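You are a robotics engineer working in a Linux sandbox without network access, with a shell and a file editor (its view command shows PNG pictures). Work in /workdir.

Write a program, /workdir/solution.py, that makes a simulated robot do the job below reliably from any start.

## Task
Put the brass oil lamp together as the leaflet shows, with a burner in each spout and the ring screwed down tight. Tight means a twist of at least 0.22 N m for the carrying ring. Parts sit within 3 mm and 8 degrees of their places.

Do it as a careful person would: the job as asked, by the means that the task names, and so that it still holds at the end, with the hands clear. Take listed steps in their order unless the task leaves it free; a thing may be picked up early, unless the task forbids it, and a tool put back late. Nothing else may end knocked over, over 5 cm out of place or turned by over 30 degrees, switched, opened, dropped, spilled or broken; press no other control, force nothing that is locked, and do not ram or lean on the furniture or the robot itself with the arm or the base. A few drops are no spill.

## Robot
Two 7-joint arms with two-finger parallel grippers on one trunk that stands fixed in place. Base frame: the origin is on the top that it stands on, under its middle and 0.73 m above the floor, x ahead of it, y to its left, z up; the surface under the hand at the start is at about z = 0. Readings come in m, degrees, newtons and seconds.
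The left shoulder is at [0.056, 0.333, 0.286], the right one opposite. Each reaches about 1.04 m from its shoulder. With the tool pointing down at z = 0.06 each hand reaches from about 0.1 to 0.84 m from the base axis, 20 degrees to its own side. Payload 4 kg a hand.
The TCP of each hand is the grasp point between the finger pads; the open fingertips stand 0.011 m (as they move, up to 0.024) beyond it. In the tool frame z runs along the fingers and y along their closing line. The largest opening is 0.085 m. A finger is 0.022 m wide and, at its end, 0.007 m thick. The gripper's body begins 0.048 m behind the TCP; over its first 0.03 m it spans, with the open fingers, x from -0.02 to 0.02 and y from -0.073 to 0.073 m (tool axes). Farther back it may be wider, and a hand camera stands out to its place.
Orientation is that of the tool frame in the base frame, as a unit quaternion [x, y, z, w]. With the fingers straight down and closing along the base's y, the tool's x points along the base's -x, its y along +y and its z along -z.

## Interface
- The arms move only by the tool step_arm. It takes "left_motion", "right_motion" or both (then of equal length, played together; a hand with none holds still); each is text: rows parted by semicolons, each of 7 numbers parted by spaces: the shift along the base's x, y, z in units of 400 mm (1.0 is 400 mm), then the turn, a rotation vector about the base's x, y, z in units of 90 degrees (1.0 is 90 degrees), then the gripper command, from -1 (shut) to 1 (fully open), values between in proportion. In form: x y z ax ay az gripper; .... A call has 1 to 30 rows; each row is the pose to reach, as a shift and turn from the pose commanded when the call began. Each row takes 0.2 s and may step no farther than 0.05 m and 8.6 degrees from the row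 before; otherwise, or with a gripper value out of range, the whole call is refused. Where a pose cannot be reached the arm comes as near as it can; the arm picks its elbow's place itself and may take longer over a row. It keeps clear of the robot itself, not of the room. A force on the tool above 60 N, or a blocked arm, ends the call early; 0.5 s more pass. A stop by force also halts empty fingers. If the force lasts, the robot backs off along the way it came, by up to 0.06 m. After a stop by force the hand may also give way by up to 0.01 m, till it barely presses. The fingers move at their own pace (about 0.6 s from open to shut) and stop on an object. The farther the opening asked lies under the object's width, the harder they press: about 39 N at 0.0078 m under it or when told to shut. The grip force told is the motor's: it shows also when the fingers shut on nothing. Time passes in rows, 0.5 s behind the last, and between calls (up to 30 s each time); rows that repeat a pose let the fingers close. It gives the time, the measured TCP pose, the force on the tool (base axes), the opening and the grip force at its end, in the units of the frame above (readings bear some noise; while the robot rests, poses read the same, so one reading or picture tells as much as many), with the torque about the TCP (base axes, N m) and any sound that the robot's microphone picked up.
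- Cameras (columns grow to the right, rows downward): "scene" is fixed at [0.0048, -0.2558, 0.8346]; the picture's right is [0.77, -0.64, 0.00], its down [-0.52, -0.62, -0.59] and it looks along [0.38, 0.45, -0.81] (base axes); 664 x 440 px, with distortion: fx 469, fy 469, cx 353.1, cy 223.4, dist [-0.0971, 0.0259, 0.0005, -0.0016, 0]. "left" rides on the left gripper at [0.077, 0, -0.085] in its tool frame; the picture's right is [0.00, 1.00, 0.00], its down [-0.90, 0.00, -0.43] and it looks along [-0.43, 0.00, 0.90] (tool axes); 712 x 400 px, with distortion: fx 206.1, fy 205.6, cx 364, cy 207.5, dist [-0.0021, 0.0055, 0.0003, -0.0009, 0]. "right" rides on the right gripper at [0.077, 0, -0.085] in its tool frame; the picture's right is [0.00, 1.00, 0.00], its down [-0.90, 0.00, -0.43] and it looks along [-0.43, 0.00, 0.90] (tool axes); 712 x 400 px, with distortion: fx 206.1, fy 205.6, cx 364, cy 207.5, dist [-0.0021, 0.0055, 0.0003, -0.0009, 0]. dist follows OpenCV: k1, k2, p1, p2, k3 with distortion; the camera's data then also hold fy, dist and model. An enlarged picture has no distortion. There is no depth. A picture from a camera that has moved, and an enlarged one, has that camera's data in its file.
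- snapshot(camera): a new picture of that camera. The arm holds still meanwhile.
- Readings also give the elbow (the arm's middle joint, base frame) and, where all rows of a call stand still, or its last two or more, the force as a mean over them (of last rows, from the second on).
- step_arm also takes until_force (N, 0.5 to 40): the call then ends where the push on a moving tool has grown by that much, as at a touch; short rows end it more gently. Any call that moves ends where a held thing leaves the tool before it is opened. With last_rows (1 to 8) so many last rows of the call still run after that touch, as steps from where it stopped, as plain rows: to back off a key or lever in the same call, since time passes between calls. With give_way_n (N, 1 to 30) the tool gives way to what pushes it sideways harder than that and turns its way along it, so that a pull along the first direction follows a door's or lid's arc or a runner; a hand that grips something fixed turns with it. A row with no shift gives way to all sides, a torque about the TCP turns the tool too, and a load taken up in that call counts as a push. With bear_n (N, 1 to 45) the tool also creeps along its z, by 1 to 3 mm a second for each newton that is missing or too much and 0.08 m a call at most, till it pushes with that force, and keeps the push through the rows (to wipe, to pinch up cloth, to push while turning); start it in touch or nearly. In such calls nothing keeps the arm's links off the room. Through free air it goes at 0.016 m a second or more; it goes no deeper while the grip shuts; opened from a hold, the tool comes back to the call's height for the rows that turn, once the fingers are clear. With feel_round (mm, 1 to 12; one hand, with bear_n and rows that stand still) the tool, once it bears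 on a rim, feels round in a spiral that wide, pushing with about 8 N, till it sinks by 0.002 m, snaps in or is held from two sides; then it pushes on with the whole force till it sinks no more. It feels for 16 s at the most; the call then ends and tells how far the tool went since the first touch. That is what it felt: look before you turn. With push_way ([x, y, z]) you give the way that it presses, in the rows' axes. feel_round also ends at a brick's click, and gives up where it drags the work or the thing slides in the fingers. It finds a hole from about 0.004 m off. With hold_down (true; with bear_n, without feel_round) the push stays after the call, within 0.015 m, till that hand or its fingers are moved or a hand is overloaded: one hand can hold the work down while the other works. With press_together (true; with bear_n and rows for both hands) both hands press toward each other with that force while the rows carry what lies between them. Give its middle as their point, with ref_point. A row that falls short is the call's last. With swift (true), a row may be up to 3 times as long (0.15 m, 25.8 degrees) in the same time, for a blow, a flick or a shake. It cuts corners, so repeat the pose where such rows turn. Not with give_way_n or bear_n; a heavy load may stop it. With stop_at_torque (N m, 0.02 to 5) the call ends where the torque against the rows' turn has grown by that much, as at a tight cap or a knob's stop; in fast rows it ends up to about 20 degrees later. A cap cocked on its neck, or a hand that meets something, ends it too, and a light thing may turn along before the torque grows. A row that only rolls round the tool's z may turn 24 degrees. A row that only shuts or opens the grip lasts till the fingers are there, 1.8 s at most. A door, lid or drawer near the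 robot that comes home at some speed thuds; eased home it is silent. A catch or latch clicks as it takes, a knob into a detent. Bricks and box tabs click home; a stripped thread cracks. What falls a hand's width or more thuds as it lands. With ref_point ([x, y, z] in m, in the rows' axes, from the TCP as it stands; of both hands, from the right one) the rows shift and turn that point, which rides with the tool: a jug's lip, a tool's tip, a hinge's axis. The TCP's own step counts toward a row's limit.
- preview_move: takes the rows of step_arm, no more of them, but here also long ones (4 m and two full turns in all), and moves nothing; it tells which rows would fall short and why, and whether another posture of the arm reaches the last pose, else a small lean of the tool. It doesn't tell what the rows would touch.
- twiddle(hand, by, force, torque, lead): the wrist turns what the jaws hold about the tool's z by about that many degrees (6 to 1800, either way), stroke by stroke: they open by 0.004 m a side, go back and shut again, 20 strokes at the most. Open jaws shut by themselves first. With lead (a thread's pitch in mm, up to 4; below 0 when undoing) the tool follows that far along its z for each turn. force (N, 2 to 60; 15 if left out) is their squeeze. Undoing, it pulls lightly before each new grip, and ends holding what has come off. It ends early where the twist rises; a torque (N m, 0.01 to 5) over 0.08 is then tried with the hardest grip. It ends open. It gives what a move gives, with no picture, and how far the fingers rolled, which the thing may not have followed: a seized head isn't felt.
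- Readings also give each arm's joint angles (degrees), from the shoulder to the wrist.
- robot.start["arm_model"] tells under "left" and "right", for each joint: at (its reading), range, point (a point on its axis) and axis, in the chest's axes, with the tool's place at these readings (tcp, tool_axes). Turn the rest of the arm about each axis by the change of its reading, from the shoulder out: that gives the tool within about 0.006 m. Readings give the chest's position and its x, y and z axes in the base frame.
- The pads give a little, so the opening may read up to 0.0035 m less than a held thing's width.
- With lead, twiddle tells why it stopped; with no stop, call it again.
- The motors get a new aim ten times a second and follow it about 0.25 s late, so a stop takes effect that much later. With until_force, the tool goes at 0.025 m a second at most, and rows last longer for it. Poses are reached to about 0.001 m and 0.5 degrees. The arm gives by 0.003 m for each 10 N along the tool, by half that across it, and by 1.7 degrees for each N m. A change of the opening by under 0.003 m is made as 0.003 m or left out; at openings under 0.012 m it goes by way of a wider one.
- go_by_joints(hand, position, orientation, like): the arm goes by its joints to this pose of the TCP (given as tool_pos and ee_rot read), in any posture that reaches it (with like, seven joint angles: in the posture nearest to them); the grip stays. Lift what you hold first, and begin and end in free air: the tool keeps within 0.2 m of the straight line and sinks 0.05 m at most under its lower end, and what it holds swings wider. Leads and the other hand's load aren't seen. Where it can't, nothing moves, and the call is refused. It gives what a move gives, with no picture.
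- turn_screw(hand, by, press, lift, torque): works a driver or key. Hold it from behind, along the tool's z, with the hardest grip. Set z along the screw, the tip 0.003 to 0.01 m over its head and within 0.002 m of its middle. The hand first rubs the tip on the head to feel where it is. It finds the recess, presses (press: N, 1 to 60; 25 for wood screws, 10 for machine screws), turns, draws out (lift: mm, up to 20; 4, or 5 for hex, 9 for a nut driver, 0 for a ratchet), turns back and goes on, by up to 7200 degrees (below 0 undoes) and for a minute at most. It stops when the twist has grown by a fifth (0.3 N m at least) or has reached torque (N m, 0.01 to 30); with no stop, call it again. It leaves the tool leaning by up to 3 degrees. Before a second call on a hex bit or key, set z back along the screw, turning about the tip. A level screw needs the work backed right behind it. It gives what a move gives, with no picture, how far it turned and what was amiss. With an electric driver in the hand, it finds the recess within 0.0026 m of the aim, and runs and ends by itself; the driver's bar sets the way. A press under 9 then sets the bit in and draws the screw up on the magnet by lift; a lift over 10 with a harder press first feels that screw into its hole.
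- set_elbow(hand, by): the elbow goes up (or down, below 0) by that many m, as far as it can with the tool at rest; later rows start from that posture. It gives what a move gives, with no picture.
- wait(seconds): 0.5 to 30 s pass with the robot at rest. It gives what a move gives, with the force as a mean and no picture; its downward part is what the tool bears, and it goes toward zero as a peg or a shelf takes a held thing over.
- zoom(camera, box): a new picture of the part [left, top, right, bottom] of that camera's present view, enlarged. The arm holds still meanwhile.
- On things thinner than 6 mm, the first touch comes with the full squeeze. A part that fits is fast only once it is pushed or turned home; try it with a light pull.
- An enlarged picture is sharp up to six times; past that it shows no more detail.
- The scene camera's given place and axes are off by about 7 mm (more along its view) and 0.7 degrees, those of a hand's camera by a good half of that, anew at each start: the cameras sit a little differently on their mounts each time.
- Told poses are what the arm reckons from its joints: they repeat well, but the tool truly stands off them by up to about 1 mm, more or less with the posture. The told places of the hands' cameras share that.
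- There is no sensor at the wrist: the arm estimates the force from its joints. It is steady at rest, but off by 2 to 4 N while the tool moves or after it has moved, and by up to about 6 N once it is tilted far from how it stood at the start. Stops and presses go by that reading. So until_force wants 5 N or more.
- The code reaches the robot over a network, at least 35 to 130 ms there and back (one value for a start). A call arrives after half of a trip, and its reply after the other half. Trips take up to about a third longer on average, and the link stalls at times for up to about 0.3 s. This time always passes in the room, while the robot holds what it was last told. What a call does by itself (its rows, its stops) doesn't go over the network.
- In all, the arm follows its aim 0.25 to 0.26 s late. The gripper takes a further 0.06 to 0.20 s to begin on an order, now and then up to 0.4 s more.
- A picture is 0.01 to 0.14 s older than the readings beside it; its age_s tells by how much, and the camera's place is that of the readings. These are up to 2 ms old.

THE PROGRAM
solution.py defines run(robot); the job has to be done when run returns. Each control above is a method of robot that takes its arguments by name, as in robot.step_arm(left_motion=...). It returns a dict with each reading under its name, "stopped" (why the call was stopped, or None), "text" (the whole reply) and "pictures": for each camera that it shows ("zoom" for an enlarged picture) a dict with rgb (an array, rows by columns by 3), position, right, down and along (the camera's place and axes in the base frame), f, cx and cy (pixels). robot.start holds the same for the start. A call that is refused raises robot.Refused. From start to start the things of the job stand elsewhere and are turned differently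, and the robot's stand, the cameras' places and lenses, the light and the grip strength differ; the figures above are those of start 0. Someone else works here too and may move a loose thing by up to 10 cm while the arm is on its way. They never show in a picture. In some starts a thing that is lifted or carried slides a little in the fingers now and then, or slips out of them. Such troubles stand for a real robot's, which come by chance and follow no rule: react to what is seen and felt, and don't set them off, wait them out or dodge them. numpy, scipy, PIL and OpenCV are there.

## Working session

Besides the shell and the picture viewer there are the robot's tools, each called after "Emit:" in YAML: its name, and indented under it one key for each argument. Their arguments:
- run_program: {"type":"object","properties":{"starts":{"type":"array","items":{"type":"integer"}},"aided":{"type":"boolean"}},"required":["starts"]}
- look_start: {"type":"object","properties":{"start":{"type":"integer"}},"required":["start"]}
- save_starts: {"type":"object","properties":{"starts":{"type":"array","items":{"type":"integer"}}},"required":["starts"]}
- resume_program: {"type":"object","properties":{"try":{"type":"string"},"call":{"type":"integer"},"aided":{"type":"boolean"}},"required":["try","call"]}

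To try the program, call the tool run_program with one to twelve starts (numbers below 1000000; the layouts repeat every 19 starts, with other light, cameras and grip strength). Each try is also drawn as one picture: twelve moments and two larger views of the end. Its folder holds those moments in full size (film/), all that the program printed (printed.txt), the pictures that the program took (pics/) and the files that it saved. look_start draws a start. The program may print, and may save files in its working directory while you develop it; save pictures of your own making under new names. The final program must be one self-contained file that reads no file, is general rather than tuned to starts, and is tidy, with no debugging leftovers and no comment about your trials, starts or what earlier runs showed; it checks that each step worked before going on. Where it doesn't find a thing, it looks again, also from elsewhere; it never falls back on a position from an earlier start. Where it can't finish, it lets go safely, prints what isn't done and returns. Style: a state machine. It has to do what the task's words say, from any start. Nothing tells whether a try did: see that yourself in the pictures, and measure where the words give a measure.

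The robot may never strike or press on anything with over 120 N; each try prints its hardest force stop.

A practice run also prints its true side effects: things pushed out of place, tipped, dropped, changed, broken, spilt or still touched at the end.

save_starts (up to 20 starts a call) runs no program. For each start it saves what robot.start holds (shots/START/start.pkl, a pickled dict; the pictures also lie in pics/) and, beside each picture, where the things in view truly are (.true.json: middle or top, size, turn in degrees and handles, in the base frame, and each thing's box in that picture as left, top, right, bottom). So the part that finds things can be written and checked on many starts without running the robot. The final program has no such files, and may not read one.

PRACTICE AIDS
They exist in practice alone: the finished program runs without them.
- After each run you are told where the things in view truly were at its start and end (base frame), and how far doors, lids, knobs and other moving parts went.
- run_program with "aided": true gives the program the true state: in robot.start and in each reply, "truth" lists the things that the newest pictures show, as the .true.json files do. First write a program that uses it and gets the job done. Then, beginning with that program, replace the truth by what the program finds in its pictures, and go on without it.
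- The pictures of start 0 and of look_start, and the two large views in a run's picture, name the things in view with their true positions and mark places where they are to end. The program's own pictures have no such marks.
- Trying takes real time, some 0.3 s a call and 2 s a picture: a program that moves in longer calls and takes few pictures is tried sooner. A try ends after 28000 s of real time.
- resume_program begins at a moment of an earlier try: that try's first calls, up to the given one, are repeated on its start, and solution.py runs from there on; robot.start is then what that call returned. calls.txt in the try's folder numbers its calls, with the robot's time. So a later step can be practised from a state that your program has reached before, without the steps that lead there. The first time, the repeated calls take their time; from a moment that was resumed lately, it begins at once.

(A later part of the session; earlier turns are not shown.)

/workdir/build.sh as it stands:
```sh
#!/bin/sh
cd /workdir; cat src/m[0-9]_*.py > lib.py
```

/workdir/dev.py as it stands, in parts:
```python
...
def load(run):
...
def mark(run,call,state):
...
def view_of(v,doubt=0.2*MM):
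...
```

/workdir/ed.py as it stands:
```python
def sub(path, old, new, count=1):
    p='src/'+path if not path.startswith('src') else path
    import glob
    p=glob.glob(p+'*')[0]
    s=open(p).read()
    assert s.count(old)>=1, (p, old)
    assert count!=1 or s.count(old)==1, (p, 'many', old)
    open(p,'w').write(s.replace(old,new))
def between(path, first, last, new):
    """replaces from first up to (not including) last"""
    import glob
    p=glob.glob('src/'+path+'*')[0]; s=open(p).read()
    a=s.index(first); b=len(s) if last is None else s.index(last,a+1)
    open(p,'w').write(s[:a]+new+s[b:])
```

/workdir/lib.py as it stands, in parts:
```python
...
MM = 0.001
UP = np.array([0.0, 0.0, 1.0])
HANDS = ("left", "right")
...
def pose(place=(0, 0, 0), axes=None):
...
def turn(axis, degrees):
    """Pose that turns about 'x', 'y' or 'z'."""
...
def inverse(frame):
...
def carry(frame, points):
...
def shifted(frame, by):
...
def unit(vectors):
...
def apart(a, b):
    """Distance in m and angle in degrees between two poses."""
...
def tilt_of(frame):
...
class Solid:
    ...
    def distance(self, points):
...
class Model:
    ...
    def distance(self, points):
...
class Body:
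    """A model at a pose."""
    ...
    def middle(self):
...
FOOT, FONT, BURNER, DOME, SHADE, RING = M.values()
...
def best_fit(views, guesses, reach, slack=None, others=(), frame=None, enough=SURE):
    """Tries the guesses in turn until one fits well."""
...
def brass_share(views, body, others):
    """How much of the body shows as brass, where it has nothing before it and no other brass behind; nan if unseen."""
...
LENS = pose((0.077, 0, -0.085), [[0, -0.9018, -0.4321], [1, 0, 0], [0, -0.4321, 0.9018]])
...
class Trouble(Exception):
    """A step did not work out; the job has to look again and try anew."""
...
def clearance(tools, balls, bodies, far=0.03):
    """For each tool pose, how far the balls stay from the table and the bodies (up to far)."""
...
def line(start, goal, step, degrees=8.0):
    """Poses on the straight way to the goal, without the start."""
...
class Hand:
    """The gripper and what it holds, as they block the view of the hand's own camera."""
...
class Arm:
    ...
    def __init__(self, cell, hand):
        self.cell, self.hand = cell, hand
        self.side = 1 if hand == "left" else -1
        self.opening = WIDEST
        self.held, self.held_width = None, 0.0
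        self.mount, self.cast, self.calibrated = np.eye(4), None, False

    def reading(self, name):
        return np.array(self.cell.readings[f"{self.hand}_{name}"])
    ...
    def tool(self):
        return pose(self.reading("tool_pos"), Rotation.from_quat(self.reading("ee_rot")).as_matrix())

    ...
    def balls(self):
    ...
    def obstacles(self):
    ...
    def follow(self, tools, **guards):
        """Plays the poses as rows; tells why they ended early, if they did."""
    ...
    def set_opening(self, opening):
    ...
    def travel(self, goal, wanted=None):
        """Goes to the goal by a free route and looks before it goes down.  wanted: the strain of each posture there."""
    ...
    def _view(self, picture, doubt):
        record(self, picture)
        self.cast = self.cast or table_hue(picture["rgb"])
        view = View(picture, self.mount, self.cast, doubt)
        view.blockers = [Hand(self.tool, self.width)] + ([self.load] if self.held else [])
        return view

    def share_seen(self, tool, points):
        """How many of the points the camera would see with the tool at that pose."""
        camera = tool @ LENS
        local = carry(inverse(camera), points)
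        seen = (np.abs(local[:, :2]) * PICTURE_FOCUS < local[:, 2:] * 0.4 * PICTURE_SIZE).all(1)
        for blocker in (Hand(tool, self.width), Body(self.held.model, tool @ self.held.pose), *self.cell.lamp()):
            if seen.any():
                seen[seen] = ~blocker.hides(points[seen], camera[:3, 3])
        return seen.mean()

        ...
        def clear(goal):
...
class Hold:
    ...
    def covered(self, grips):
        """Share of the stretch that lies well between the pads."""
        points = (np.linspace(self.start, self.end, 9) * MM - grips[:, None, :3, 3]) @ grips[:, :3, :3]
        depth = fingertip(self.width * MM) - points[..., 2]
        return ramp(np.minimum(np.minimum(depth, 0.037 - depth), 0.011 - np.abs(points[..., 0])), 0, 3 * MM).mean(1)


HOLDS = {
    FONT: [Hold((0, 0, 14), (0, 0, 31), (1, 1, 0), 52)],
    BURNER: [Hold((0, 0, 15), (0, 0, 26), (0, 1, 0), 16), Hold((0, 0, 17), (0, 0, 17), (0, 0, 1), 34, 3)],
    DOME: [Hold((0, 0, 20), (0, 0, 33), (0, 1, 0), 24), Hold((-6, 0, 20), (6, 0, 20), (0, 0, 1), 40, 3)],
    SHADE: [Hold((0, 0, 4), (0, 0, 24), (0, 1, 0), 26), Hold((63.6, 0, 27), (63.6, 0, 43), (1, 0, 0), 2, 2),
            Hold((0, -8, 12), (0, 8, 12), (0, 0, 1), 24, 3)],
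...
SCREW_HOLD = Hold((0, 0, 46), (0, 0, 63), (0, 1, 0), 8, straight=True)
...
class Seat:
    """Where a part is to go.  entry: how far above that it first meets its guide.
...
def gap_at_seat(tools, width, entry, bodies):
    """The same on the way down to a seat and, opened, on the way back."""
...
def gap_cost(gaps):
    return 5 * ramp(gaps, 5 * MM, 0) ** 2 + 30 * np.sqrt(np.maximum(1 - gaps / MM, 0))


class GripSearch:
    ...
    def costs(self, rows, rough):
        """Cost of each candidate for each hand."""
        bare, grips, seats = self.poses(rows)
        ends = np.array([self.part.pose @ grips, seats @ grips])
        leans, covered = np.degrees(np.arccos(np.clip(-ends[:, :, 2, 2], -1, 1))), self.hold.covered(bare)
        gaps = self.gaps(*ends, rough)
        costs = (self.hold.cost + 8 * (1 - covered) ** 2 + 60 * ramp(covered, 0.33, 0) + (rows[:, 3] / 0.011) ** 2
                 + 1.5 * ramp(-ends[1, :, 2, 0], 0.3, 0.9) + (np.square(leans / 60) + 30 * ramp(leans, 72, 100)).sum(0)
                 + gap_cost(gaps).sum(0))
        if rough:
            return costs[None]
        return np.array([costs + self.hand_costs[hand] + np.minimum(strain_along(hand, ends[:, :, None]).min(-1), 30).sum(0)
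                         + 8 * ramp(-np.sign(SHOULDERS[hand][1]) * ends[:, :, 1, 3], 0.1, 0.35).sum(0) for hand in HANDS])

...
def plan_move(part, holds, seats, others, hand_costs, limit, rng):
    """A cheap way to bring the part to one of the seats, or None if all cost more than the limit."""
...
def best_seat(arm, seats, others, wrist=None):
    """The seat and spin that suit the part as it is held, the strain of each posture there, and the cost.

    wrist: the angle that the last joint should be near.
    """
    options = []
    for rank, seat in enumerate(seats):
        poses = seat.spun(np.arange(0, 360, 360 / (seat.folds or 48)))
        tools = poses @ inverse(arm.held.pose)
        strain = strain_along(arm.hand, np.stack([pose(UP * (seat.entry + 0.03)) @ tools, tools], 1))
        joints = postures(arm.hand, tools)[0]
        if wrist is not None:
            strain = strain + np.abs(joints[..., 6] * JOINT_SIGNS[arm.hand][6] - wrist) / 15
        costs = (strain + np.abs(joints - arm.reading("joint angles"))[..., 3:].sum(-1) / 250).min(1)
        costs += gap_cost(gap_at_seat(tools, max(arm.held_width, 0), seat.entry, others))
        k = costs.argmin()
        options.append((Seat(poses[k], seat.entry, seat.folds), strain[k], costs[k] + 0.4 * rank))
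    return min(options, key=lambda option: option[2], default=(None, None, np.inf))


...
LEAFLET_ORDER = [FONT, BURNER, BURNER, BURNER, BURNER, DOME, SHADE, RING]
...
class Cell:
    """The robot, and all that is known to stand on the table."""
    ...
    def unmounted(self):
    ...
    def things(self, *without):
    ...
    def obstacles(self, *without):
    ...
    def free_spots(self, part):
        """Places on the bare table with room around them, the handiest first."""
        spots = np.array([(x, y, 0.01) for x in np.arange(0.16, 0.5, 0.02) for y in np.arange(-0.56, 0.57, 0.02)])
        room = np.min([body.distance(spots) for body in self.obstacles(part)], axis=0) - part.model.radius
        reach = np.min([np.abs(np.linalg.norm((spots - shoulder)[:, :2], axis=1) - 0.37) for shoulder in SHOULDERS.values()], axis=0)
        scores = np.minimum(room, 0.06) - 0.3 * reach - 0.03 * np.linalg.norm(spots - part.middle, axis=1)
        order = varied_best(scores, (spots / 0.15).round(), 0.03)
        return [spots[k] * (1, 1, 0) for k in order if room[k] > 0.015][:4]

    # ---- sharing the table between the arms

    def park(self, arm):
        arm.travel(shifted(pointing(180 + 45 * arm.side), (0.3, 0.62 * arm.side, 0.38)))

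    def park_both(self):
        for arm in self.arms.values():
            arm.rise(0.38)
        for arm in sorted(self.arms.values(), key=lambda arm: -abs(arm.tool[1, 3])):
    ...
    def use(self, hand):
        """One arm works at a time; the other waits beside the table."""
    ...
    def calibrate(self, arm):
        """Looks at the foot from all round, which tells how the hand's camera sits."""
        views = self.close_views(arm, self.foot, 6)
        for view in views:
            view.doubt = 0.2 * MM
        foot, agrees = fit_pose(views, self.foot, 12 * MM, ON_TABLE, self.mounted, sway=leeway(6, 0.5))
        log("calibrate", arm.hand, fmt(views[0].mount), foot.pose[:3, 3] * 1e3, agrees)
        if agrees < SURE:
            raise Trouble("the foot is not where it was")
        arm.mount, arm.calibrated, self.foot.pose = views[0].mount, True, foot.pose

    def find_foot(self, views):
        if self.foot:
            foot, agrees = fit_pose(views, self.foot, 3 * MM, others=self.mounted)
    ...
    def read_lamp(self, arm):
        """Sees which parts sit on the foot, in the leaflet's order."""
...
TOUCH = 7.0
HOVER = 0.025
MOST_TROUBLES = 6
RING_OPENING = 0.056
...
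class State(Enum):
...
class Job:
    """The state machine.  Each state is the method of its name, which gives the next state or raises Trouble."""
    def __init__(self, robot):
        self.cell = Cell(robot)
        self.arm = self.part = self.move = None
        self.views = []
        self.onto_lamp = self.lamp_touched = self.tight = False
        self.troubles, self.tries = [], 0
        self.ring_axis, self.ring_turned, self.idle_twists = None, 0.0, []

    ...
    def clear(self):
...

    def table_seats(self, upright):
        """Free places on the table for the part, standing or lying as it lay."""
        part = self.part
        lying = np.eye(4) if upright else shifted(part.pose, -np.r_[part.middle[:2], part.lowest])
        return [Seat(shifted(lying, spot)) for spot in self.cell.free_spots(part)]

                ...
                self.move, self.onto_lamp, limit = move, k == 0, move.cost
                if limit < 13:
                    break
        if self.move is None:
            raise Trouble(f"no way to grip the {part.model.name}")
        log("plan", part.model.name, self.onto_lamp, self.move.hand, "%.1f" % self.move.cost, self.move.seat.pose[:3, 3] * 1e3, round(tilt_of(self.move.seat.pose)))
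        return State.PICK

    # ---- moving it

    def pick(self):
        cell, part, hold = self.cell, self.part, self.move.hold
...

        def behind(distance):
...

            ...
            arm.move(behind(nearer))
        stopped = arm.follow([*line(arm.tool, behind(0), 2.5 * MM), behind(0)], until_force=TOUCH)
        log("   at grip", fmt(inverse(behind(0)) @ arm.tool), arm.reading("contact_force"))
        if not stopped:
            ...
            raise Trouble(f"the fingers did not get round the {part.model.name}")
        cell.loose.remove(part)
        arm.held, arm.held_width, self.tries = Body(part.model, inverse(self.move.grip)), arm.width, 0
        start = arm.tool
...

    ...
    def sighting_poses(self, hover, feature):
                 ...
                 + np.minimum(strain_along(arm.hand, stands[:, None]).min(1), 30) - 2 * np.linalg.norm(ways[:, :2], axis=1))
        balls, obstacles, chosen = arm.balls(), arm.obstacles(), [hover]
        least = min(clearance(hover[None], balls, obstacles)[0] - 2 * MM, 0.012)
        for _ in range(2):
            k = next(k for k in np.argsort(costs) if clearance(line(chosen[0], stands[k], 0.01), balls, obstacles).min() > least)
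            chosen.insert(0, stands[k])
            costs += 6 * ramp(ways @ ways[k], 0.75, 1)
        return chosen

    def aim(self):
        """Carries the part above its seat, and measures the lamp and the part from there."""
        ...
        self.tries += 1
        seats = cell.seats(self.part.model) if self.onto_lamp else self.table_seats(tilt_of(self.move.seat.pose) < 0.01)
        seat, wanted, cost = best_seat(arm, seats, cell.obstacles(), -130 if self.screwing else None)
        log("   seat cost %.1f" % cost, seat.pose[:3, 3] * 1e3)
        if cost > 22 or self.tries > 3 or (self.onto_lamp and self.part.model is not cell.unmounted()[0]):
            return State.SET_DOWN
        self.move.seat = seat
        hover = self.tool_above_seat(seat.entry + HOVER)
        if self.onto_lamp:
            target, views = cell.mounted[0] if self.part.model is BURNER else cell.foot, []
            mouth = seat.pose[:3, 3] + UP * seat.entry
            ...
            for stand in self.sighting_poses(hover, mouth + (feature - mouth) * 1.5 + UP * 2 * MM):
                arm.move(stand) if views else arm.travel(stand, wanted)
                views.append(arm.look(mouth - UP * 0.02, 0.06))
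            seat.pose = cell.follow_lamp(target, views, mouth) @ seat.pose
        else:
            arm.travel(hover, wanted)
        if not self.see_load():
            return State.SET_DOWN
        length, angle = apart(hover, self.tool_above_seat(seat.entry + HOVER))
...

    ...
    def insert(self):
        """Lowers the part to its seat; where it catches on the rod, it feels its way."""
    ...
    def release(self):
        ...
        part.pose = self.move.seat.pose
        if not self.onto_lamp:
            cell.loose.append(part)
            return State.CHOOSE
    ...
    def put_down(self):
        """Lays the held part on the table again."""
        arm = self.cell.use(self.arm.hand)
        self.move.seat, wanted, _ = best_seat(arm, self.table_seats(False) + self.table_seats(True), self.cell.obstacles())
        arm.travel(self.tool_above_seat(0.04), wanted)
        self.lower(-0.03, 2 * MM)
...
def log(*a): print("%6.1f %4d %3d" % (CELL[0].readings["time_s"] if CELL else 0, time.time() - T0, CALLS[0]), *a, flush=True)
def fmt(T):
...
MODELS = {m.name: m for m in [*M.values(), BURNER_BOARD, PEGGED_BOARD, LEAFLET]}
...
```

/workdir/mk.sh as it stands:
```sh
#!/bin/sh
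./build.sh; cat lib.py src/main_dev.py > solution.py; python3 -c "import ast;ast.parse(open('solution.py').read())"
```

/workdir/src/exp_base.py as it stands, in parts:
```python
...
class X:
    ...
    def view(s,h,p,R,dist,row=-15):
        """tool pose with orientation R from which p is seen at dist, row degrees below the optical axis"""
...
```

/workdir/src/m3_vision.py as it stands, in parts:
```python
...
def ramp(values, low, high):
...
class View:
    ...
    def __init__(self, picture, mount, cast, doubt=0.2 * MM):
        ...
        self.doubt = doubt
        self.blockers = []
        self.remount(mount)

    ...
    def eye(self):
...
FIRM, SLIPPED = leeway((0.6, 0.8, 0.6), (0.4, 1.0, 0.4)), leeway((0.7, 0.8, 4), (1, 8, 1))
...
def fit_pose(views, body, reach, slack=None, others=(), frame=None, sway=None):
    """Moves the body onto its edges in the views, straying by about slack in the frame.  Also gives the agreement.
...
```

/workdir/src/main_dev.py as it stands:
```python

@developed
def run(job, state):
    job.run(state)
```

```bash
cd /workdir; cat > t9.py <<'E'
from dev import *
for run in ['029_start4','029_start9','029_start15']:
  V=pickle.load(open(f"runs/{run}/views.pkl","rb"))
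  for hand in HANDS:
    P=[v for v in V if v['hand']==hand]
    T=np.array([v['tool'] for v in P]);C=np.array([pose(v['position'],Rotation.from_matrix(np.array([v[k] for k in('right','down','along')]).T).as_matrix()) for v in P])
    d=C[:,:3,3]-T[:,:3,3]
    A=np.concatenate([T[:,:3,:3],np.tile(np.eye(3),(len(P),1,1))],2).reshape(-1,6)
    x=np.linalg.lstsq(A,d.ravel(),rcond=None)[0];r=(d.ravel()-A@x).reshape(-1,3)
    x0=np.linalg.lstsq(A[:,:3],d.ravel(),rcond=None)[0];r0=(d.ravel()-A[:,:3]@x0).reshape(-1,3)
    rot=np.degrees([Rotation.from_matrix((inverse(t@LENS)@c)[:3,:3]).as_rotvec() for t,c in zip(T,C)])
    print(run[9:],hand,len(P),'c',x[:3]*1e3,'b',x[3:]*1e3,'rms',r.std(0)*1e3,'max %.2f'%(np.abs(r).max()*1e3),'| no b',r0.std(0)*1e3,'rot',rot.mean(0),rot.std(0))
    if run=='029_start4' and hand=='right':
        for v,rr,ro in list(zip(P,r0,rot))[40:75]: print('   ',v['name'],v['time'],v['tool'][:3,3]*1e3,v['tool'][:3,2],rr*1e3,ro)
E
python3 t9.py
```

```text
4 left 68 c [ 76.84  -0.02 -84.71] b [-0.2  -0.4   0.66] rms [0.18 0.16 0.15] max 0.48 | no b [0.27 0.21 0.16] rot [ 0.07  0.   -0.02] [0.06 0.08 0.05]
4 right 80 c [ 76.83  -0.01 -84.58] b [-0.7  -0.65  1.2 ] rms [0.17 0.16 0.18] max 0.49 | no b [0.45 0.27 0.31] rot [ 0.1  -0.01 -0.04] [0.09 0.07 0.07]
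    CHOOSE 463.1 [ 391.  -327.3  170. ] [-0.37  0.21 -0.91] [-0.46 -0.67 -0.39] [-0.06  0.03 -0.06]
    PICK 469.6 [ 471.8 -307.3   87.1] [ 0.08  0.68 -0.73] [-0.41 -0.55  0.13] [0.08 0.02 0.04]
    PICK 471.8 [ 474.1 -279.7   59.3] [ 0.08  0.69 -0.72] [-0.61 -0.2  -0.18] [-0.02  0.09  0.09]
    PICK 479.4 [ 477.6 -258.8   97.3] [ 0.08  0.68 -0.73] [-0.49 -0.36 -0.05] [0.04 0.11 0.08]
    AIM 485.8 [264.7  62.3 336.7] [ 0.39  0.1  -0.92] [ 0.46 -0.38  0.71] [ 0.01  0.02 -0.09]
    AIM 487.4 [264.   62.  296.8] [ 0.39  0.1  -0.92] [ 0.34 -0.14  0.58] [ 0.05 -0.09  0.06]
    AIM 490.6 [288.5 162.9 326.5] [ 0.39  0.1  -0.92] [ 0.24 -0.44  0.48] [ 0.04 -0.07  0.08]
    AIM 492.3 [288.3 162.4 297.1] [ 0.39  0.1  -0.92] [ 0.49 -0.53  0.77] [-0.02 -0.09  0.01]
    AIM 492.3 [288.3 162.4 297.1] [ 0.39  0.1  -0.92] [ 0.49 -0.53  0.67] [-0.02 -0.09  0.  ]
    RELEASE 505.2 [265.8 156.  285.8] [ 0.39  0.1  -0.92] [ 0.46 -0.36  0.23] [-0.   -0.07 -0.07]
    CHOOSE 507.6 [281.1 -90.  326. ] [-0.    0.01 -1.  ] [-0.09 -0.7   0.  ] [0.07 0.03 0.03]
    CHOOSE 509.9 [281.8 -88.  126.5] [-0.   -0.01 -1.  ] [-0.18 -0.89  0.33] [-0.01  0.03 -0.06]
    CHOOSE 512.9 [ 361.5 -178.6  257.6] [ 0.    0.42 -0.91] [-0.79 -1.01 -0.01] [ 0.12  0.15 -0.01]
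    CHOOSE 514.8 [ 359.4 -178.5  137.8] [ 0.    0.42 -0.91] [-0.43 -0.88 -0.12] [0.   0.07 0.09]
    PICK 529.5 [ 299.1 -154.2  217.8] [-0.24 -0.45 -0.86] [-0.91 -0.57 -0.12] [ 0.07 -0.01 -0.04]
    PICK 531.3 [ 298.6 -153.7  106.7] [-0.25 -0.44 -0.86] [-0.91 -0.76  0.34] [ 0.11  0.05 -0.1 ]
    PICK 533.6 [ 289.4 -171.6   71.7] [-0.25 -0.45 -0.86] [-0.9  -0.58  0.21] [ 0.23 -0.03 -0.09]
    PICK 541.2 [ 281.9 -184.6  105.1] [-0.26 -0.45 -0.86] [-0.79 -0.78  0.01] [ 0.1  -0.09 -0.13]
    SET_DOWN 544.0 [ 422.3 -314.   225.5] [-0.41 -0.31 -0.86] [-0.71 -0.76  0.11] [ 0.13 -0.07 -0.11]
    SURVEY 564.0 [ 326.9 -338.5  419.8] [ 0.  0. -1.] [-0.09 -0.42  0.19] [ 0.08  0.03 -0.07]
    SURVEY 567.2 [446.5 -65.1 420. ] [-0. -0. -1.] [-0.26 -0.86  0.24] [ 0.05 -0.06 -0.08]
    CHOOSE 606.5 [ 428.8 -382.8  122.1] [-0.42  0.   -0.91] [-0.6  -0.5   0.23] [ 0.05  0.03 -0.1 ]
    CHOOSE 608.5 [ 391.6 -242.2  122.4] [-0.37 -0.21 -0.91] [-0.4  -0.67 -0.2 ] [ 0.04 -0.08 -0.11]
    PICK 613.4 [ 474.8 -272.5   84.1] [-0.47 -0.36 -0.81] [-0.87 -0.88 -0.26] [ 0.06 -0.03 -0.12]
    PICK 615.7 [ 455.5 -287.7   51.6] [-0.46 -0.37 -0.81] [-0.61 -0.61  0.29] [ 0.11 -0.01 -0.07]
    PICK 623.3 [ 442.  -298.2   87. ] [-0.46 -0.36 -0.81] [-0.85 -0.72 -0.11] [ 0.03 -0.04 -0.13]
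    AIM 627.6 [ 430.7 -318.5  127.7] [-0.43  0.77 -0.48] [-1.44  0.09  1.27] [ 0.19 -0.04  0.06]
    AIM 629.2 [ 429.2 -318.3   68.5] [-0.43  0.77 -0.47] [-1.33  0.3   1.26] [ 0.24 -0.06  0.04]
    CHOOSE 640.3 [ 532.4 -277.2  103.7] [-0.37  0.21 -0.91] [-1.24 -0.23  0.62] [0.26 0.02 0.07]
    CHOOSE 642.4 [ 456.3 -409.2  103.3] [-0.37  0.22 -0.9 ] [-1.32  0.12  0.36] [ 0.25 -0.04 -0.01]
    PICK 649.3 [ 420.1 -301.5  139.1] [-0.  0. -1.] [ 0.07 -0.44  0.01] [-0.02 -0.1  -0.03]
    PICK 651.2 [ 420.6 -301.4   99.4] [-0.  0. -1.] [-0.03 -0.54  0.01] [-0.04 -0.11 -0.04]
    PICK 658.9 [ 420.5 -301.9  129.4] [ 0.  0. -1.] [-0.2  -0.29  0.16] [ 0.07 -0.03 -0.13]
    AIM 664.9 [411.7   1.5 315.5] [ 0.01 -0.01 -1.  ] [-1.47 -0.88  0.08] [0.19 0.08 0.01]
    AIM 667.9 [311.9 101.  345. ] [ 0.01 -0.01 -1.  ] [-1.25 -0.71  0.23] [ 0.22  0.12 -0.05]
9 left 68 c [ 76.82  -0.02 -84.49] b [-0.19 -0.41  0.93] rms [0.19 0.16 0.15] max 0.58 | no b [0.25 0.24 0.17] rot [ 0.12  0.02 -0.02] [0.08 0.07 0.05]
9 right 77 c [ 76.85  -0.01 -84.62] b [-0.73 -0.65  1.21] rms [0.18 0.18 0.16] max 0.55 | no b [0.36 0.43 0.42] rot [ 0.1   0.04 -0.01] [0.07 0.06 0.05]
15 left 32 c [ 76.88   0.02 -84.56] b [-0.22 -0.26  0.55] rms [0.15 0.17 0.18] max 0.38 | no b [0.27 0.19 0.24] rot [ 0.06 -0.01 -0.03] [0.08 0.07 0.06]
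15 right 107 c [ 76.1   -0.01 -82.95] b [-0.54 -0.29  0.87] rms [0.17 0.18 0.16] max 0.52 | no b [0.29 0.28 0.21] rot [ 0.1   0.03 -0.04] [0.09 0.07 0.07]
```

```bash
cd /workdir; cat > t10.py <<'E'
from dev import *
for run in ['029_start3','029_start4','029_start9','029_start15']:
  V=load(run)
  for hand in HANDS:
    P=[v for v in V if v['hand']==hand]
    def reg(P):
        T=np.array([v['tool'] for v in P]);d=np.array([v['position'] for v in P])-T[:,:3,3]
        A=np.concatenate([T[:,:3,:3],np.tile(np.eye(3),(len(P),1,1))],2).reshape(-1,6)
        return np.linalg.lstsq(A,d.ravel(),rcond=None)[0]
    x=reg(P);x1=reg(P[:14])
    a,b=[],[]
    for v in P:
        if v['held'] and v['name']=='PICK' and v['held'][0] in('burner','dome','font'):
            w=view_of(v,0.01*MM);l=w.blockers.pop();pinch=v['tool']@pose((0,0,0.012))
            s,ag=fit_pose([w],l,2*MM,FIRM,frame=pinch)
            a.append(carry(inverse(v['tool']),s.middle)[1]);b.append(carry(inverse(shifted(v['tool'],x[3:])),s.middle)[1])
    print(run[9:],hand,'b',x[3:]*1e3,'early b',x1[3:]*1e3,'y by reading',np.array(a)*1e3,'corrected',np.array(b)*1e3)
E
python3 t10.py
```

```text
3 left b [0.2  0.22 0.5 ] early b [0.22 0.21 0.66] y by reading [-0.38] corrected [-0.26]
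3 right b [0.6  0.2  0.81] early b [0.57 0.17 0.83] y by reading [ 0.79 -0.03  0.25 -0.15  0.05] corrected [ 0.17  0.58  0.48 -0.31  0.01]
4 left b [-0.2  -0.4   0.66] early b [-0.23 -0.4   0.68] y by reading [-0.37  0.21  0.17 -0.43] corrected [ 0.06 -0.19 -0.25 -0.01]
4 right b [-0.7  -0.65  1.2 ] early b [-0.7  -0.63  1.04] y by reading [ 0.68 -0.15] corrected [0.38 0.17]
9 left b [-0.19 -0.41  0.93] early b [-0.24 -0.35  0.96] y by reading [-0.2   0.29  0.31  0.13  0.79] corrected [0.23 0.38 0.08 0.57 0.44]
9 right b [-0.73 -0.65  1.21] early b [-0.64 -0.73  0.98] y by reading [-0.39  0.11] corrected [-0.07 -0.09]
15 left b [-0.22 -0.26  0.55] early b [-0.19 -0.24  0.4 ] y by reading [-0.39 -0.71] corrected [-0.3  -0.48]
15 right b [-0.54 -0.29  0.87] early b [-0.54 -0.26  0.94] y by reading [ 0.99  0.57 -0.32 -0.03 -0.09] corrected [ 0.36 -0.01  0.27  0.34  0.25]
```

```bash
cd /workdir
cat > p3.py <<'E'
from ed import *
sub('m4','''        self.mount, self.cast, self.calibrated = np.eye(4), None, False
''','''        self.mount, self.cast, self.calibrated = np.eye(4), None, False
        self.bias = np.zeros(3)
''')
sub('m4','''        return pose(self.reading("tool_pos"), Rotation''','''        return pose(self.reading("tool_pos") + self.bias, Rotation''')
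sub('m4','''    def share_seen''','''    def learn_bias(self, tools, views):
        """Finds the constant by which the tool's readings differ from where its camera says it is."""
        slopes = np.concatenate([np.c_[np.eye(3), tool[:3, :3]] for tool in tools])
        misses = np.concatenate([(view.told - tool @ LENS)[:3, 3] for tool, view in zip(tools, views)])
        self.bias = self.bias + np.linalg.lstsq(slopes, misses, rcond=0.05)[0][:3]

    def share_seen''')
sub('m4','''        view.blockers = [Hand(self.tool, self.width)]''','''        view.tool, view.blockers = self.tool, [Hand(self.tool, self.width)]''')
sub('m4','''    def learn_bias(self, tools, views):''','''    def learn_bias(self, views):''')
sub('m4','''np.c_[np.eye(3), tool[:3, :3]] for tool in tools])''','''np.c_[np.eye(3), view.tool[:3, :3]] for view in views])''')
sub('m4','''(view.told - tool @ LENS)[:3, 3] for tool, view in zip(tools, views)])''','''(view.told - view.tool @ LENS)[:3, 3] for view in views])''')
sub('m3','''        self.blockers = []
''','''        self.tool, self.blockers = None, []
''')
sub('m6','''        arm.mount, arm.calibrated, self.foot.pose = views[0].mount, True, foot.pose
''','''        arm.mount, arm.calibrated, self.foot.pose = views[0].mount, True, foot.pose
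        arm.learn_bias(views)
        log("bias", arm.bias * 1e3)
''')
# table seats
sub('m6','''    # ---- sharing the table''','''    def table_seats(self, part, tilt):
        """Free places on the table for the part, with its axis tilted by so many degrees."""
        resting = Body(part.model, turn("y", tilt) @ turn("z", np.degrees(np.arctan2(part.pose[2, 1], -part.pose[2, 0]))))
        under = np.r_[resting.middle[:2], resting.lowest]
        return [Seat(shifted(resting.pose, spot - under)) for spot in self.free_spots(part)]

    # ---- sharing the table''')
between('m7','    def table_seats','    # ---- moving it','''    def plan_move(self, part, holds, seats, limit):
        cell = self.cell
        hand_costs = {hand: 0 if arm is cell.active else 1.5 for hand, arm in cell.arms.items()}
        return plan_move(part, holds, seats, cell.obstacles(self.part), hand_costs, limit, cell.rng)

    def ways(self):
        """Holds and seats to try in turn: the lamp; a free spot, upright; lying handily for the next grip; lying anyhow."""
        cell, part = self.cell, self.part
        holds, tilt = HOLDS[part.model], tilt_of(part.pose)
        yield [SCREW_HOLD] if part.model is RING else holds, cell.seats(part.model)
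        upright = cell.table_seats(part, 0)
        yield holds, upright
        lying = cell.table_seats(part, tilt if tilt < 135 else 90)
        for onward in upright[:2] if part.model is RING else cell.seats(part.model):
            backward = self.plan_move(Body(part.model, onward.pose), holds, lying, EASY)
            if backward:
                yield holds, [Seat(backward.seat.pose, folds=1)]
                break
        yield holds, lying

    def plan(self):
        """Takes the first way that is easy, or else the least hard.  Detours count for more the more there have been."""
        self.move, limit = None, HARD
        for k, (holds, seats) in enumerate(self.ways()):
            detour = 5 * (k + 2 * self.detours) if self.move else 0
            move = self.plan_move(self.part, holds, seats, limit - detour) if limit > detour else None
            if move:
                self.move, self.onto_lamp, limit = move, k == 0, move.cost
            if limit < EASY:
                break
        if self.move is None:
            raise Trouble(f"no way to grip the {self.part.model.name}")
        log("plan", self.part.model.name, self.onto_lamp, self.move.hand, "%.1f" % self.move.cost, self.move.seat.pose[:3, 3] * 1e3, round(tilt_of(self.move.seat.pose)))
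        return State.PICK

''')
sub('m7','''self.troubles, self.tries = [], 0''','''self.troubles, self.tries, self.detours = [], 0, 0''')
sub('m7','''MOST_TROUBLES = 6''','''MOST_TROUBLES = 8
EASY, HARD = 12, 28''')
sub('m7','''        seats = cell.seats(self.part.model) if self.onto_lamp else self.table_seats(tilt_of(self.move.seat.pose) < 0.01)
''','''        seats = cell.seats(self.part.model) if self.onto_lamp else self.table_seats()
''')
sub('m7','''    def aim(self):''','''    def table_seats(self):
        """The planned place on the table, if it is still free, and others like it."""
        planned = self.move.seat
        points = carry(planned.pose, self.part.model.sparse)
        free = min(body.distance(points).min() for body in self.cell.things()) > 0.01
        return [planned] * bool(free) + self.cell.table_seats(self.part, tilt_of(planned.pose))

    def aim(self):''')
sub('m7','''best_seat(arm, self.table_seats(False) + self.table_seats(True), self.cell.obstacles())''','''best_seat(arm, seats, self.cell.obstacles())''')
sub('m7','''        arm = self.cell.use(self.arm.hand)
        self.move.seat, wanted''','''        arm = self.cell.use(self.arm.hand)
        seats = [seat for tilt in (tilt_of(self.part.pose), 0) for seat in self.cell.table_seats(self.part, tilt)]
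        self.move.seat, wanted''')
sub('m7','''        if not self.onto_lamp:
            cell.loose.append(part)''','''        self.detours = 0 if self.onto_lamp else self.detours + 1
        if not self.onto_lamp:
            cell.loose.append(part)''')
between('m7','        balls, obstacles, chosen =','    def table_seats','''        balls, obstacles, chosen = arm.balls(), arm.obstacles(), [hover]
        least = min(clearance(hover[None], balls, obstacles)[0] - 2 * MM, 0.012)
        for _ in range(2):
            costs += 6 * ramp(ways @ unit((chosen[0] @ LENS)[:3, 3] - spot), 0.75, 1)
            chosen.insert(0, next(stand for stand in stands[np.argsort(costs)] if all(
                clearance(line(other, stand, 0.01), balls, obstacles).min() > least for other in chosen)))
        return chosen

''')
sub('m7','''        if self.onto_lamp:
            target, views''','''        arm.travel(hover, wanted)
        if self.onto_lamp:
            target, views''')
sub('m7','''                arm.move(stand) if views else arm.travel(stand, wanted)
''','''                arm.move(stand)
''')
sub('m7','''        else:
            arm.travel(hover, wanted)
        if not self.see_load''','''        if not self.see_load''')
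sub('m5','''0, 3 * MM).mean(1)''','''0, 4 * MM).mean(1)''')
sub('m5','''8 * (1 - covered) ** 2 + 60 * ramp(covered, 0.33, 0)''','''12 * (1 - covered) ** 2 + 60 * ramp(covered, 0.4, 0)''')
sub('m5','''5 * ramp(gaps, 5 * MM, 0) ** 2''','''5 * ramp(gaps, 4.5 * MM, 0) ** 2''')
E
python3 p3.py; ./mk.sh; cat tplan.py | head -40; grep -n "def lowest" -A3 src/m1*
```

```text
from dev import *
import time,sys,lib
out=[];lib.log=lambda *a:out.append(' '.join(map(str,a)))
for run in sys.argv[1:]:
    V=load(run);bodies=[Body(MODELS[n],T) for n,T in max(V,key=lambda v:len(v['bodies']))['bodies'] if n in MODELS]
    class R: start={}
    c=Cell(R);c.furniture=bodies[:3];c.foot=bodies[3];c.loose=bodies[4:]
    j=Job(R);j.cell=c;print(run)
    for m in LEAFLET_ORDER:
        j.part=[b for b in c.loose if b.model is m][0];t=time.time();tilt=round(tilt_of(j.part.pose));out.clear();txt=[]
        try:
          for n in range(4):
            j.plan();txt.append([l for l in out if 'cost %.1f'%j.move.cost in l][-1].split('grip')[1]+' -> %s'%('lamp' if j.onto_lamp else 'table %d'%tilt_of(j.move.seat.pose)))
            j.part.pose=j.move.seat.pose;c.active=c.arms[j.move.hand]
            if j.onto_lamp: break
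        except Trouble as e: txt.append(str(e));j.part.pose=c.seats(m)[0].pose
        c.loose.remove(j.part);c.mounted.append(j.part)
        if tilt>10 or len(txt)>1 or j.move.cost>5: print('  tilt',tilt,'%.1fs'%(time.time()-t),'\n        '.join(txt))
275:    def lowest(self):
276-        return carry(self.pose, self.model.sparse)[:, 2].min()
277-
278-    def distance(self, points):
```

```bash
cd /workdir; cat > p4.py <<'E'
from ed import *
between('m7','    def table_seats(self):','    def aim(self):','''    def open_seats(self):
        """Where the held part may go: its places on the lamp, or the planned spot if that is still free."""
        cell, model, spot = self.cell, self.part.model, self.move.seat
        if self.onto_lamp:
            return cell.seats(model) if model is cell.unmounted()[0] else []
        return [spot] if min(body.distance(carry(spot.pose, model.sparse)).min() for body in cell.things()) > 0.01 else []

''')
between('m7','        seats = cell.seats(self.part.model) if self.onto_lamp','            return State.SET_DOWN','''        seat, wanted, cost = best_seat(arm, self.open_seats(), cell.obstacles(), -130 if self.screwing else None)
        log("   seat cost %.1f" % cost, seat and seat.pose[:3, 3] * 1e3)
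        if cost > HARD or self.tries > 3:
''')
sub('m5','''gap_at_seat(tools, max(arm.held_width, 0), seat.entry, others))''','''gap_at_seat(tools, max(arm.held_width, 0), seat.entry, others) + MM)''')
E
python3 p4.py; ./mk.sh
cat > tplan.py <<'E'
from dev import *
import time,sys,lib
out=[];lib.log=lambda *a:out.append(' '.join(map(str,a)))
for run in sys.argv[1:]:
    V=pickle.load(open(f"runs/{run}/views.pkl","rb"));bodies=[Body(MODELS[n],T) for n,T in max(V,key=lambda v:len(v['bodies']))['bodies'] if n in MODELS]
    class R: start={}
    c=Cell(R);c.furniture=bodies[:3];c.foot=bodies[3];c.loose=bodies[4:]
    j=Job(R);j.cell=c;print(run)
    for m in LEAFLET_ORDER:
        j.part=max([b for b in c.loose if b.model is m],key=lambda b:tilt_of(b.pose));t=time.time();tilt=round(tilt_of(j.part.pose));txt=[];j.detours=0
        try:
          for n in range(4):
            out.clear();j.plan();txt.append([l for l in out if 'cost %.1f'%j.move.cost in l][-1].split('grip')[1]+' -> %s'%('lamp' if j.onto_lamp else 'table %d %s'%(tilt_of(j.move.seat.pose),j.move.seat.pose[:2,3])))
            j.part.pose=j.move.seat.pose;c.active=c.arms[j.move.hand];j.detours+=1
            if j.onto_lamp: break
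        except Trouble as e: txt.append(str(e));j.part.pose=c.seats(m)[0].pose
        c.loose.remove(j.part);c.mounted.append(j.part)
        if tilt>10 or len(txt)>1 or j.move.cost>5: print('  tilt',tilt,'%.1fs'%(time.time()-t),'\n        '.join(txt))
E
(python3 tplan.py 029_start3 029_start4 > /tmp/o1 &  python3 tplan.py 029_start9 029_start15 > /tmp/o2; wait); cat /tmp/o1 /tmp/o2 | sed 's/  */ /g'
```

```text
029_start3
 tilt 155 15.7s burner 16 cost 8.7 right gap [2.11 2.39] [-155. 1. 2. 6. 152. 112.] cover 0.49 -> table 89 [ 0.4 -0.28]
 burner 16 cost 7.9 right gap [1.2 3.17] [-72. 1. 2. 4. 151. 133.] cover 0.55 -> lamp
 tilt 106 26.1s burner 16 cost 1.0 right gap [3.18 4.67] [-107. 0. 3. 2. 266. 368.] cover 0.79 -> table 106 [ 0.4 -0.28]
 burner 16 cost 8.7 right gap [3.08 1.66] [-41. 0. 3. 5. 270. 157.] cover 0.46 -> lamp
 tilt 106 2.7s dome 24 cost 1.7 left gap [4.66 6. ] [ 68. 0. 5. 0. 311. 115.] cover 0.94 -> lamp
 tilt 77 3.6s ring 43 cost 7.1 right gap [1.71 6. ] [ 40. 0. 3. -8. 363. 264.] cover 0.57 -> table 0 [ 0.42 -0.3 ]
 ring 8 cost 0.9 right gap [3.69 6. ] [ 0. 0. 12. 0. 72. 345.] cover 1.00 -> lamp
029_start4
 tilt 67 2.4s shade holder 2 cost 4.3 right gap [4.2 6. ] [-24. 1. 9. -1. 199. 25.] cover 0.90 -> lamp
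 tilt 96 11.4s ring 19 cost 11.6 right gap [1.12 1.24] [ 66. 0. 3. -0. 185. 111.] cover 0.62 -> table 0 [ 0.42 -0.3 ]
 ring 8 cost 0.3 right gap [3.69 6. ] [ 0. 0. 12. 0. 333. 292.] cover 1.00 -> lamp
029_start9
 tilt 107 36.4s burner 16 cost 5.9 left gap [1.68 3.89] [-130. 1. 2. 4. 135. 302.] cover 0.47 -> table 107 [0.38 0.48]
 burner 16 cost 8.7 left gap [2.43 2.33] [-44. 0. 2. 4. 132. 153.] cover 0.44 -> lamp
 tilt 7 2.2s shade holder 26 cost 6.6 right gap [2.87 6. ] [ -5. 0. -0. -1. 60. 143.] cover 0.40 -> lamp
 tilt 98 37.9s ring 43 cost 2.6 right gap [3.83 3.03] [-98. 1. 3. 0. 8. 4.] cover 0.60 -> table 98 [ 0.39 -0.3 ]
 ring 43 cost 4.7 right gap [2.52 6. ] [ 50. 0. 3. -8. 211. 108.] cover 0.61 -> table 0 [ 0.42 -0.3 ]
 ring 8 cost 0.2 right gap [3.69 6. ] [ 0. 0. 12. 0. 32. 94.] cover 1.00 -> lamp
029_start15
 tilt 166 17.7s burner 16 cost 10.7 left gap [3.94 1.81] [-156. 1. 5. 6. 89. 67.] cover 0.69 -> table 89 [0.4 0.3]
 burner 16 cost 6.0 left gap [2.38 2.82] [ 25. 1. 4. 7. 267. 19.] cover 0.57 -> lamp
 tilt 148 10.8s burner 16 cost 2.8 right gap [4.45 3.73] [ 90. 1. 4. 3. 14. 122.] cover 0.94 -> table 89 [ 0.32 -0.56]
 burner 16 cost 6.5 right gap [3.04 2.79] [ 24. 1. 5. 7. 15. 370.] cover 0.51 -> lamp
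 tilt 106 1.8s dome 24 cost 3.6 left gap [3.59 6. ] [70. 0. 5. -1. 11. 70.] cover 0.97 -> lamp
 tilt 7 1.7s shade holder 26 cost 8.9 right gap [1.06 6. ] [ -2. 1. -0. 1. 123. 249.] cover 0.40 -> lamp
 tilt 97 2.5s ring 43 cost 3.8 right gap [2.94 6. ] [-26. 0. 4. 7. 116. 128.] cover 0.78 -> table 0 [ 0.36 -0.54]
 ring 8 cost 0.2 right gap [3.69 6. ] [ 0. 0. 12. 0. 227. 46.] cover 1.00 -> lamp
```

```bash
cd /workdir; cat > p5.py <<'E'
from ed import *
sub('m5','''30 * ramp(leans, 72, 100)''','''30 * ramp(leans, 86, 110)''')
between('m7','''        stopped = arm.follow([*line(arm.tool, behind(0), 2.5 * MM)''','''        cell.loose.remove(part)
        arm.held,''','''        if arm.follow([*line(arm.tool, behind(0), 2.5 * MM), behind(0)], until_force=TOUCH):
            if apart(arm.tool, behind(0))[0] > 2.5 * MM:
                raise Trouble(f"the fingers met something on their way to the {part.model.name}")
            arm.move(shifted(arm.tool, UP * 1.5 * MM))
        log("   at grip", fmt(inverse(behind(0)) @ arm.tool), arm.reading("contact_force"))
        arm.set_opening(0)
        log("   shut", arm.width, arm.reading("gripper_force"), arm.reading("contact_force"), fmt(inverse(behind(0)) @ arm.tool))
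        if not -5 * MM < arm.width - hold.width * MM < 4 * MM:
            raise Trouble(f"the fingers did not get round the {part.model.name}")
''')
E
python3 p5.py; ./mk.sh;(python3 tplan.py 029_start3 029_start4 > /tmp/o1 &  python3 tplan.py 029_start9 029_start15 > /tmp/o2; wait); cat /tmp/o1 /tmp/o2 | sed 's/  */ /g' | grep -A1 -E "burner|start"
```

```text
029_start3
 tilt 155 15.5s burner 16 cost 8.6 right gap [2.68 2.7 ] [154. 0. 2. 6. 332. 133.] cover 0.43 -> table 89 [ 0.4 -0.28]
 burner 16 cost 6.5 right gap [2.32 2.85] [ 84. 1. 3. -4. 335. 122.] cover 0.81 -> lamp
 tilt 106 28.5s burner 16 cost 1.1 right gap [2.58 4.08] [106. 1. 4. -0. 86. 200.] cover 0.88 -> table 106 [ 0.34 -0.54]
 burner 16 cost 9.0 right gap [1.78 2.19] [-84. 1. 2. 3. 271. 175.] cover 0.50 -> lamp
 tilt 106 2.1s dome 24 cost 1.8 left gap [3.79 6. ] [-64. 1. 6. -1. 133. 266.] cover 0.95 -> lamp
--
029_start4
 tilt 67 2.1s shade holder 2 cost 4.3 right gap [4.23 6. ] [-24. 1. 9. 2. 254. 329.] cover 0.90 -> lamp
--
029_start9
 tilt 107 39.8s burner 16 cost 7.0 left gap [1.43 3.97] [131. 0. 2. 4. 315. 280.] cover 0.46 -> table 107 [0.38 0.48]
 burner 16 cost 8.9 left gap [2.52 1.44] [ 43. 1. 3. 5. 312. 159.] cover 0.52 -> lamp
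 tilt 7 2.2s shade holder 26 cost 6.6 right gap [2.89 6. ] [ 5. 0. -0. -3. 202. 364.] cover 0.40 -> lamp
--
029_start15
 tilt 166 26.8s burner 16 cost 9.9 right gap [4.16 1.72] [156. 0. 5. 7. 266. 224.] cover 0.63 -> table 89 [ 0.14 -0.08]
 burner 16 cost 5.6 left gap [3.05 3.61] [ 84. 0. 3. 5. 266. -4.] cover 0.68 -> lamp
 tilt 148 12.1s burner 16 cost 2.8 right gap [4.45 4.06] [ 90. 1. 4. 2. 375. 21.] cover 0.90 -> table 89 [ 0.32 -0.56]
 burner 16 cost 3.9 right gap [2.59 3.17] [85. 0. 4. 4. 12. 4.] cover 0.81 -> lamp
 tilt 106 2.0s dome 24 cost 3.5 left gap [3.99 6. ] [-69. 1. 5. -1. 189. 76.] cover 0.92 -> lamp
```

```bash
cd /workdir; cat > t11.py <<'E'
from dev import *
import lib
for run in ['029_start3','029_start4','029_start9','029_start15']:
    V=load(run);marks=pickle.load(open(f'runs/{run}/marks.pkl','rb'))
    for (call,state),(blob,t,r) in marks.items():
        if state not in('SURVEY','CHECK'): continue
        j=mark(run,call,state)
        if not j.lamp_touched: continue
        nxt=min([m[1] for m in marks.values() if m[1]>t]+[1e9])
        P=[v for v in V if t<v['time']<=nxt and v['name']==state and v['rgb'].shape[1]<1000 and v['f']>230][-3:]
        views=[view_of(v,0.4*MM) for v in P];c=j.cell
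        c.close_views=lambda *a:views
        def bf(vs,g,reach,slack,others,enough):
            b,a=best_fit(vs,g,reach,slack,others,enough=enough);res.append('%s %.2f/%.2f'%(b.model.name[:4],a,brass_share(vs,b,others)));return b,a
        res=[];lib.best_fit=bf;lib.log=lambda *a:None;n=len(c.mounted)
        c.read_lamp(None);print(run[9:],call,'had',n,*res)
E
python3 t11.py
```

```text
3 168 had 2 font 0.98/0.99 burn 0.90/0.92 burn 0.38/0.15 burn 0.49/0.25 burn 0.37/0.20 dome 0.59/0.44
3 277 had 2 font 0.98/0.99 burn 0.88/0.91 burn 0.47/0.17 burn 0.46/0.25 burn 0.36/0.20 dome 0.57/0.48
3 319 had 2 font 0.98/0.99 burn 0.91/0.91 burn 0.49/0.15 burn 0.52/0.24 burn 0.31/0.16 dome 0.58/0.43
3 362 had 2 font 0.97/0.98 burn 0.88/0.92 burn 0.47/0.21 burn 0.48/0.22 burn 0.38/0.19 dome 0.62/0.45 shad 0.17/0.12
3 395 had 3 font 0.98/0.98 burn 0.93/0.91 burn 0.48/0.17 burn 0.49/0.20 burn 0.36/0.17 dome 0.54/0.45 shad 0.17/0.14
4 177 had 3 font 0.96/0.96 burn 0.84/0.87 burn 0.79/0.85 burn 0.25/0.10 burn 0.33/0.17 dome 0.50/0.40
4 348 had 7 font 0.98/0.99 burn 0.85/0.90 burn 0.81/0.89 burn 0.87/0.89 burn 0.83/0.86 dome 0.93/1.00 shad 0.93/0.88 ring 0.14/0.10
4 477 had 8 font 0.98/0.99 burn 0.85/0.82 burn 0.88/0.91 burn 0.88/0.94 burn 0.82/0.89 dome 0.93/0.98 shad 0.91/0.90 ring 0.95/0.96
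9 484 had 8 font 0.96/0.99 burn 0.80/0.87 burn 0.75/0.91 burn 0.89/0.85 burn 0.74/0.82 dome 0.90/0.98 shad 0.85/0.88 ring 0.88/0.95
15 426 had 8 font 0.97/0.98 burn 0.92/0.84 burn 0.82/0.89 burn 0.81/0.90 burn 0.89/0.91 dome 0.97/1.00 shad 0.92/0.89 ring 0.90/0.98
```

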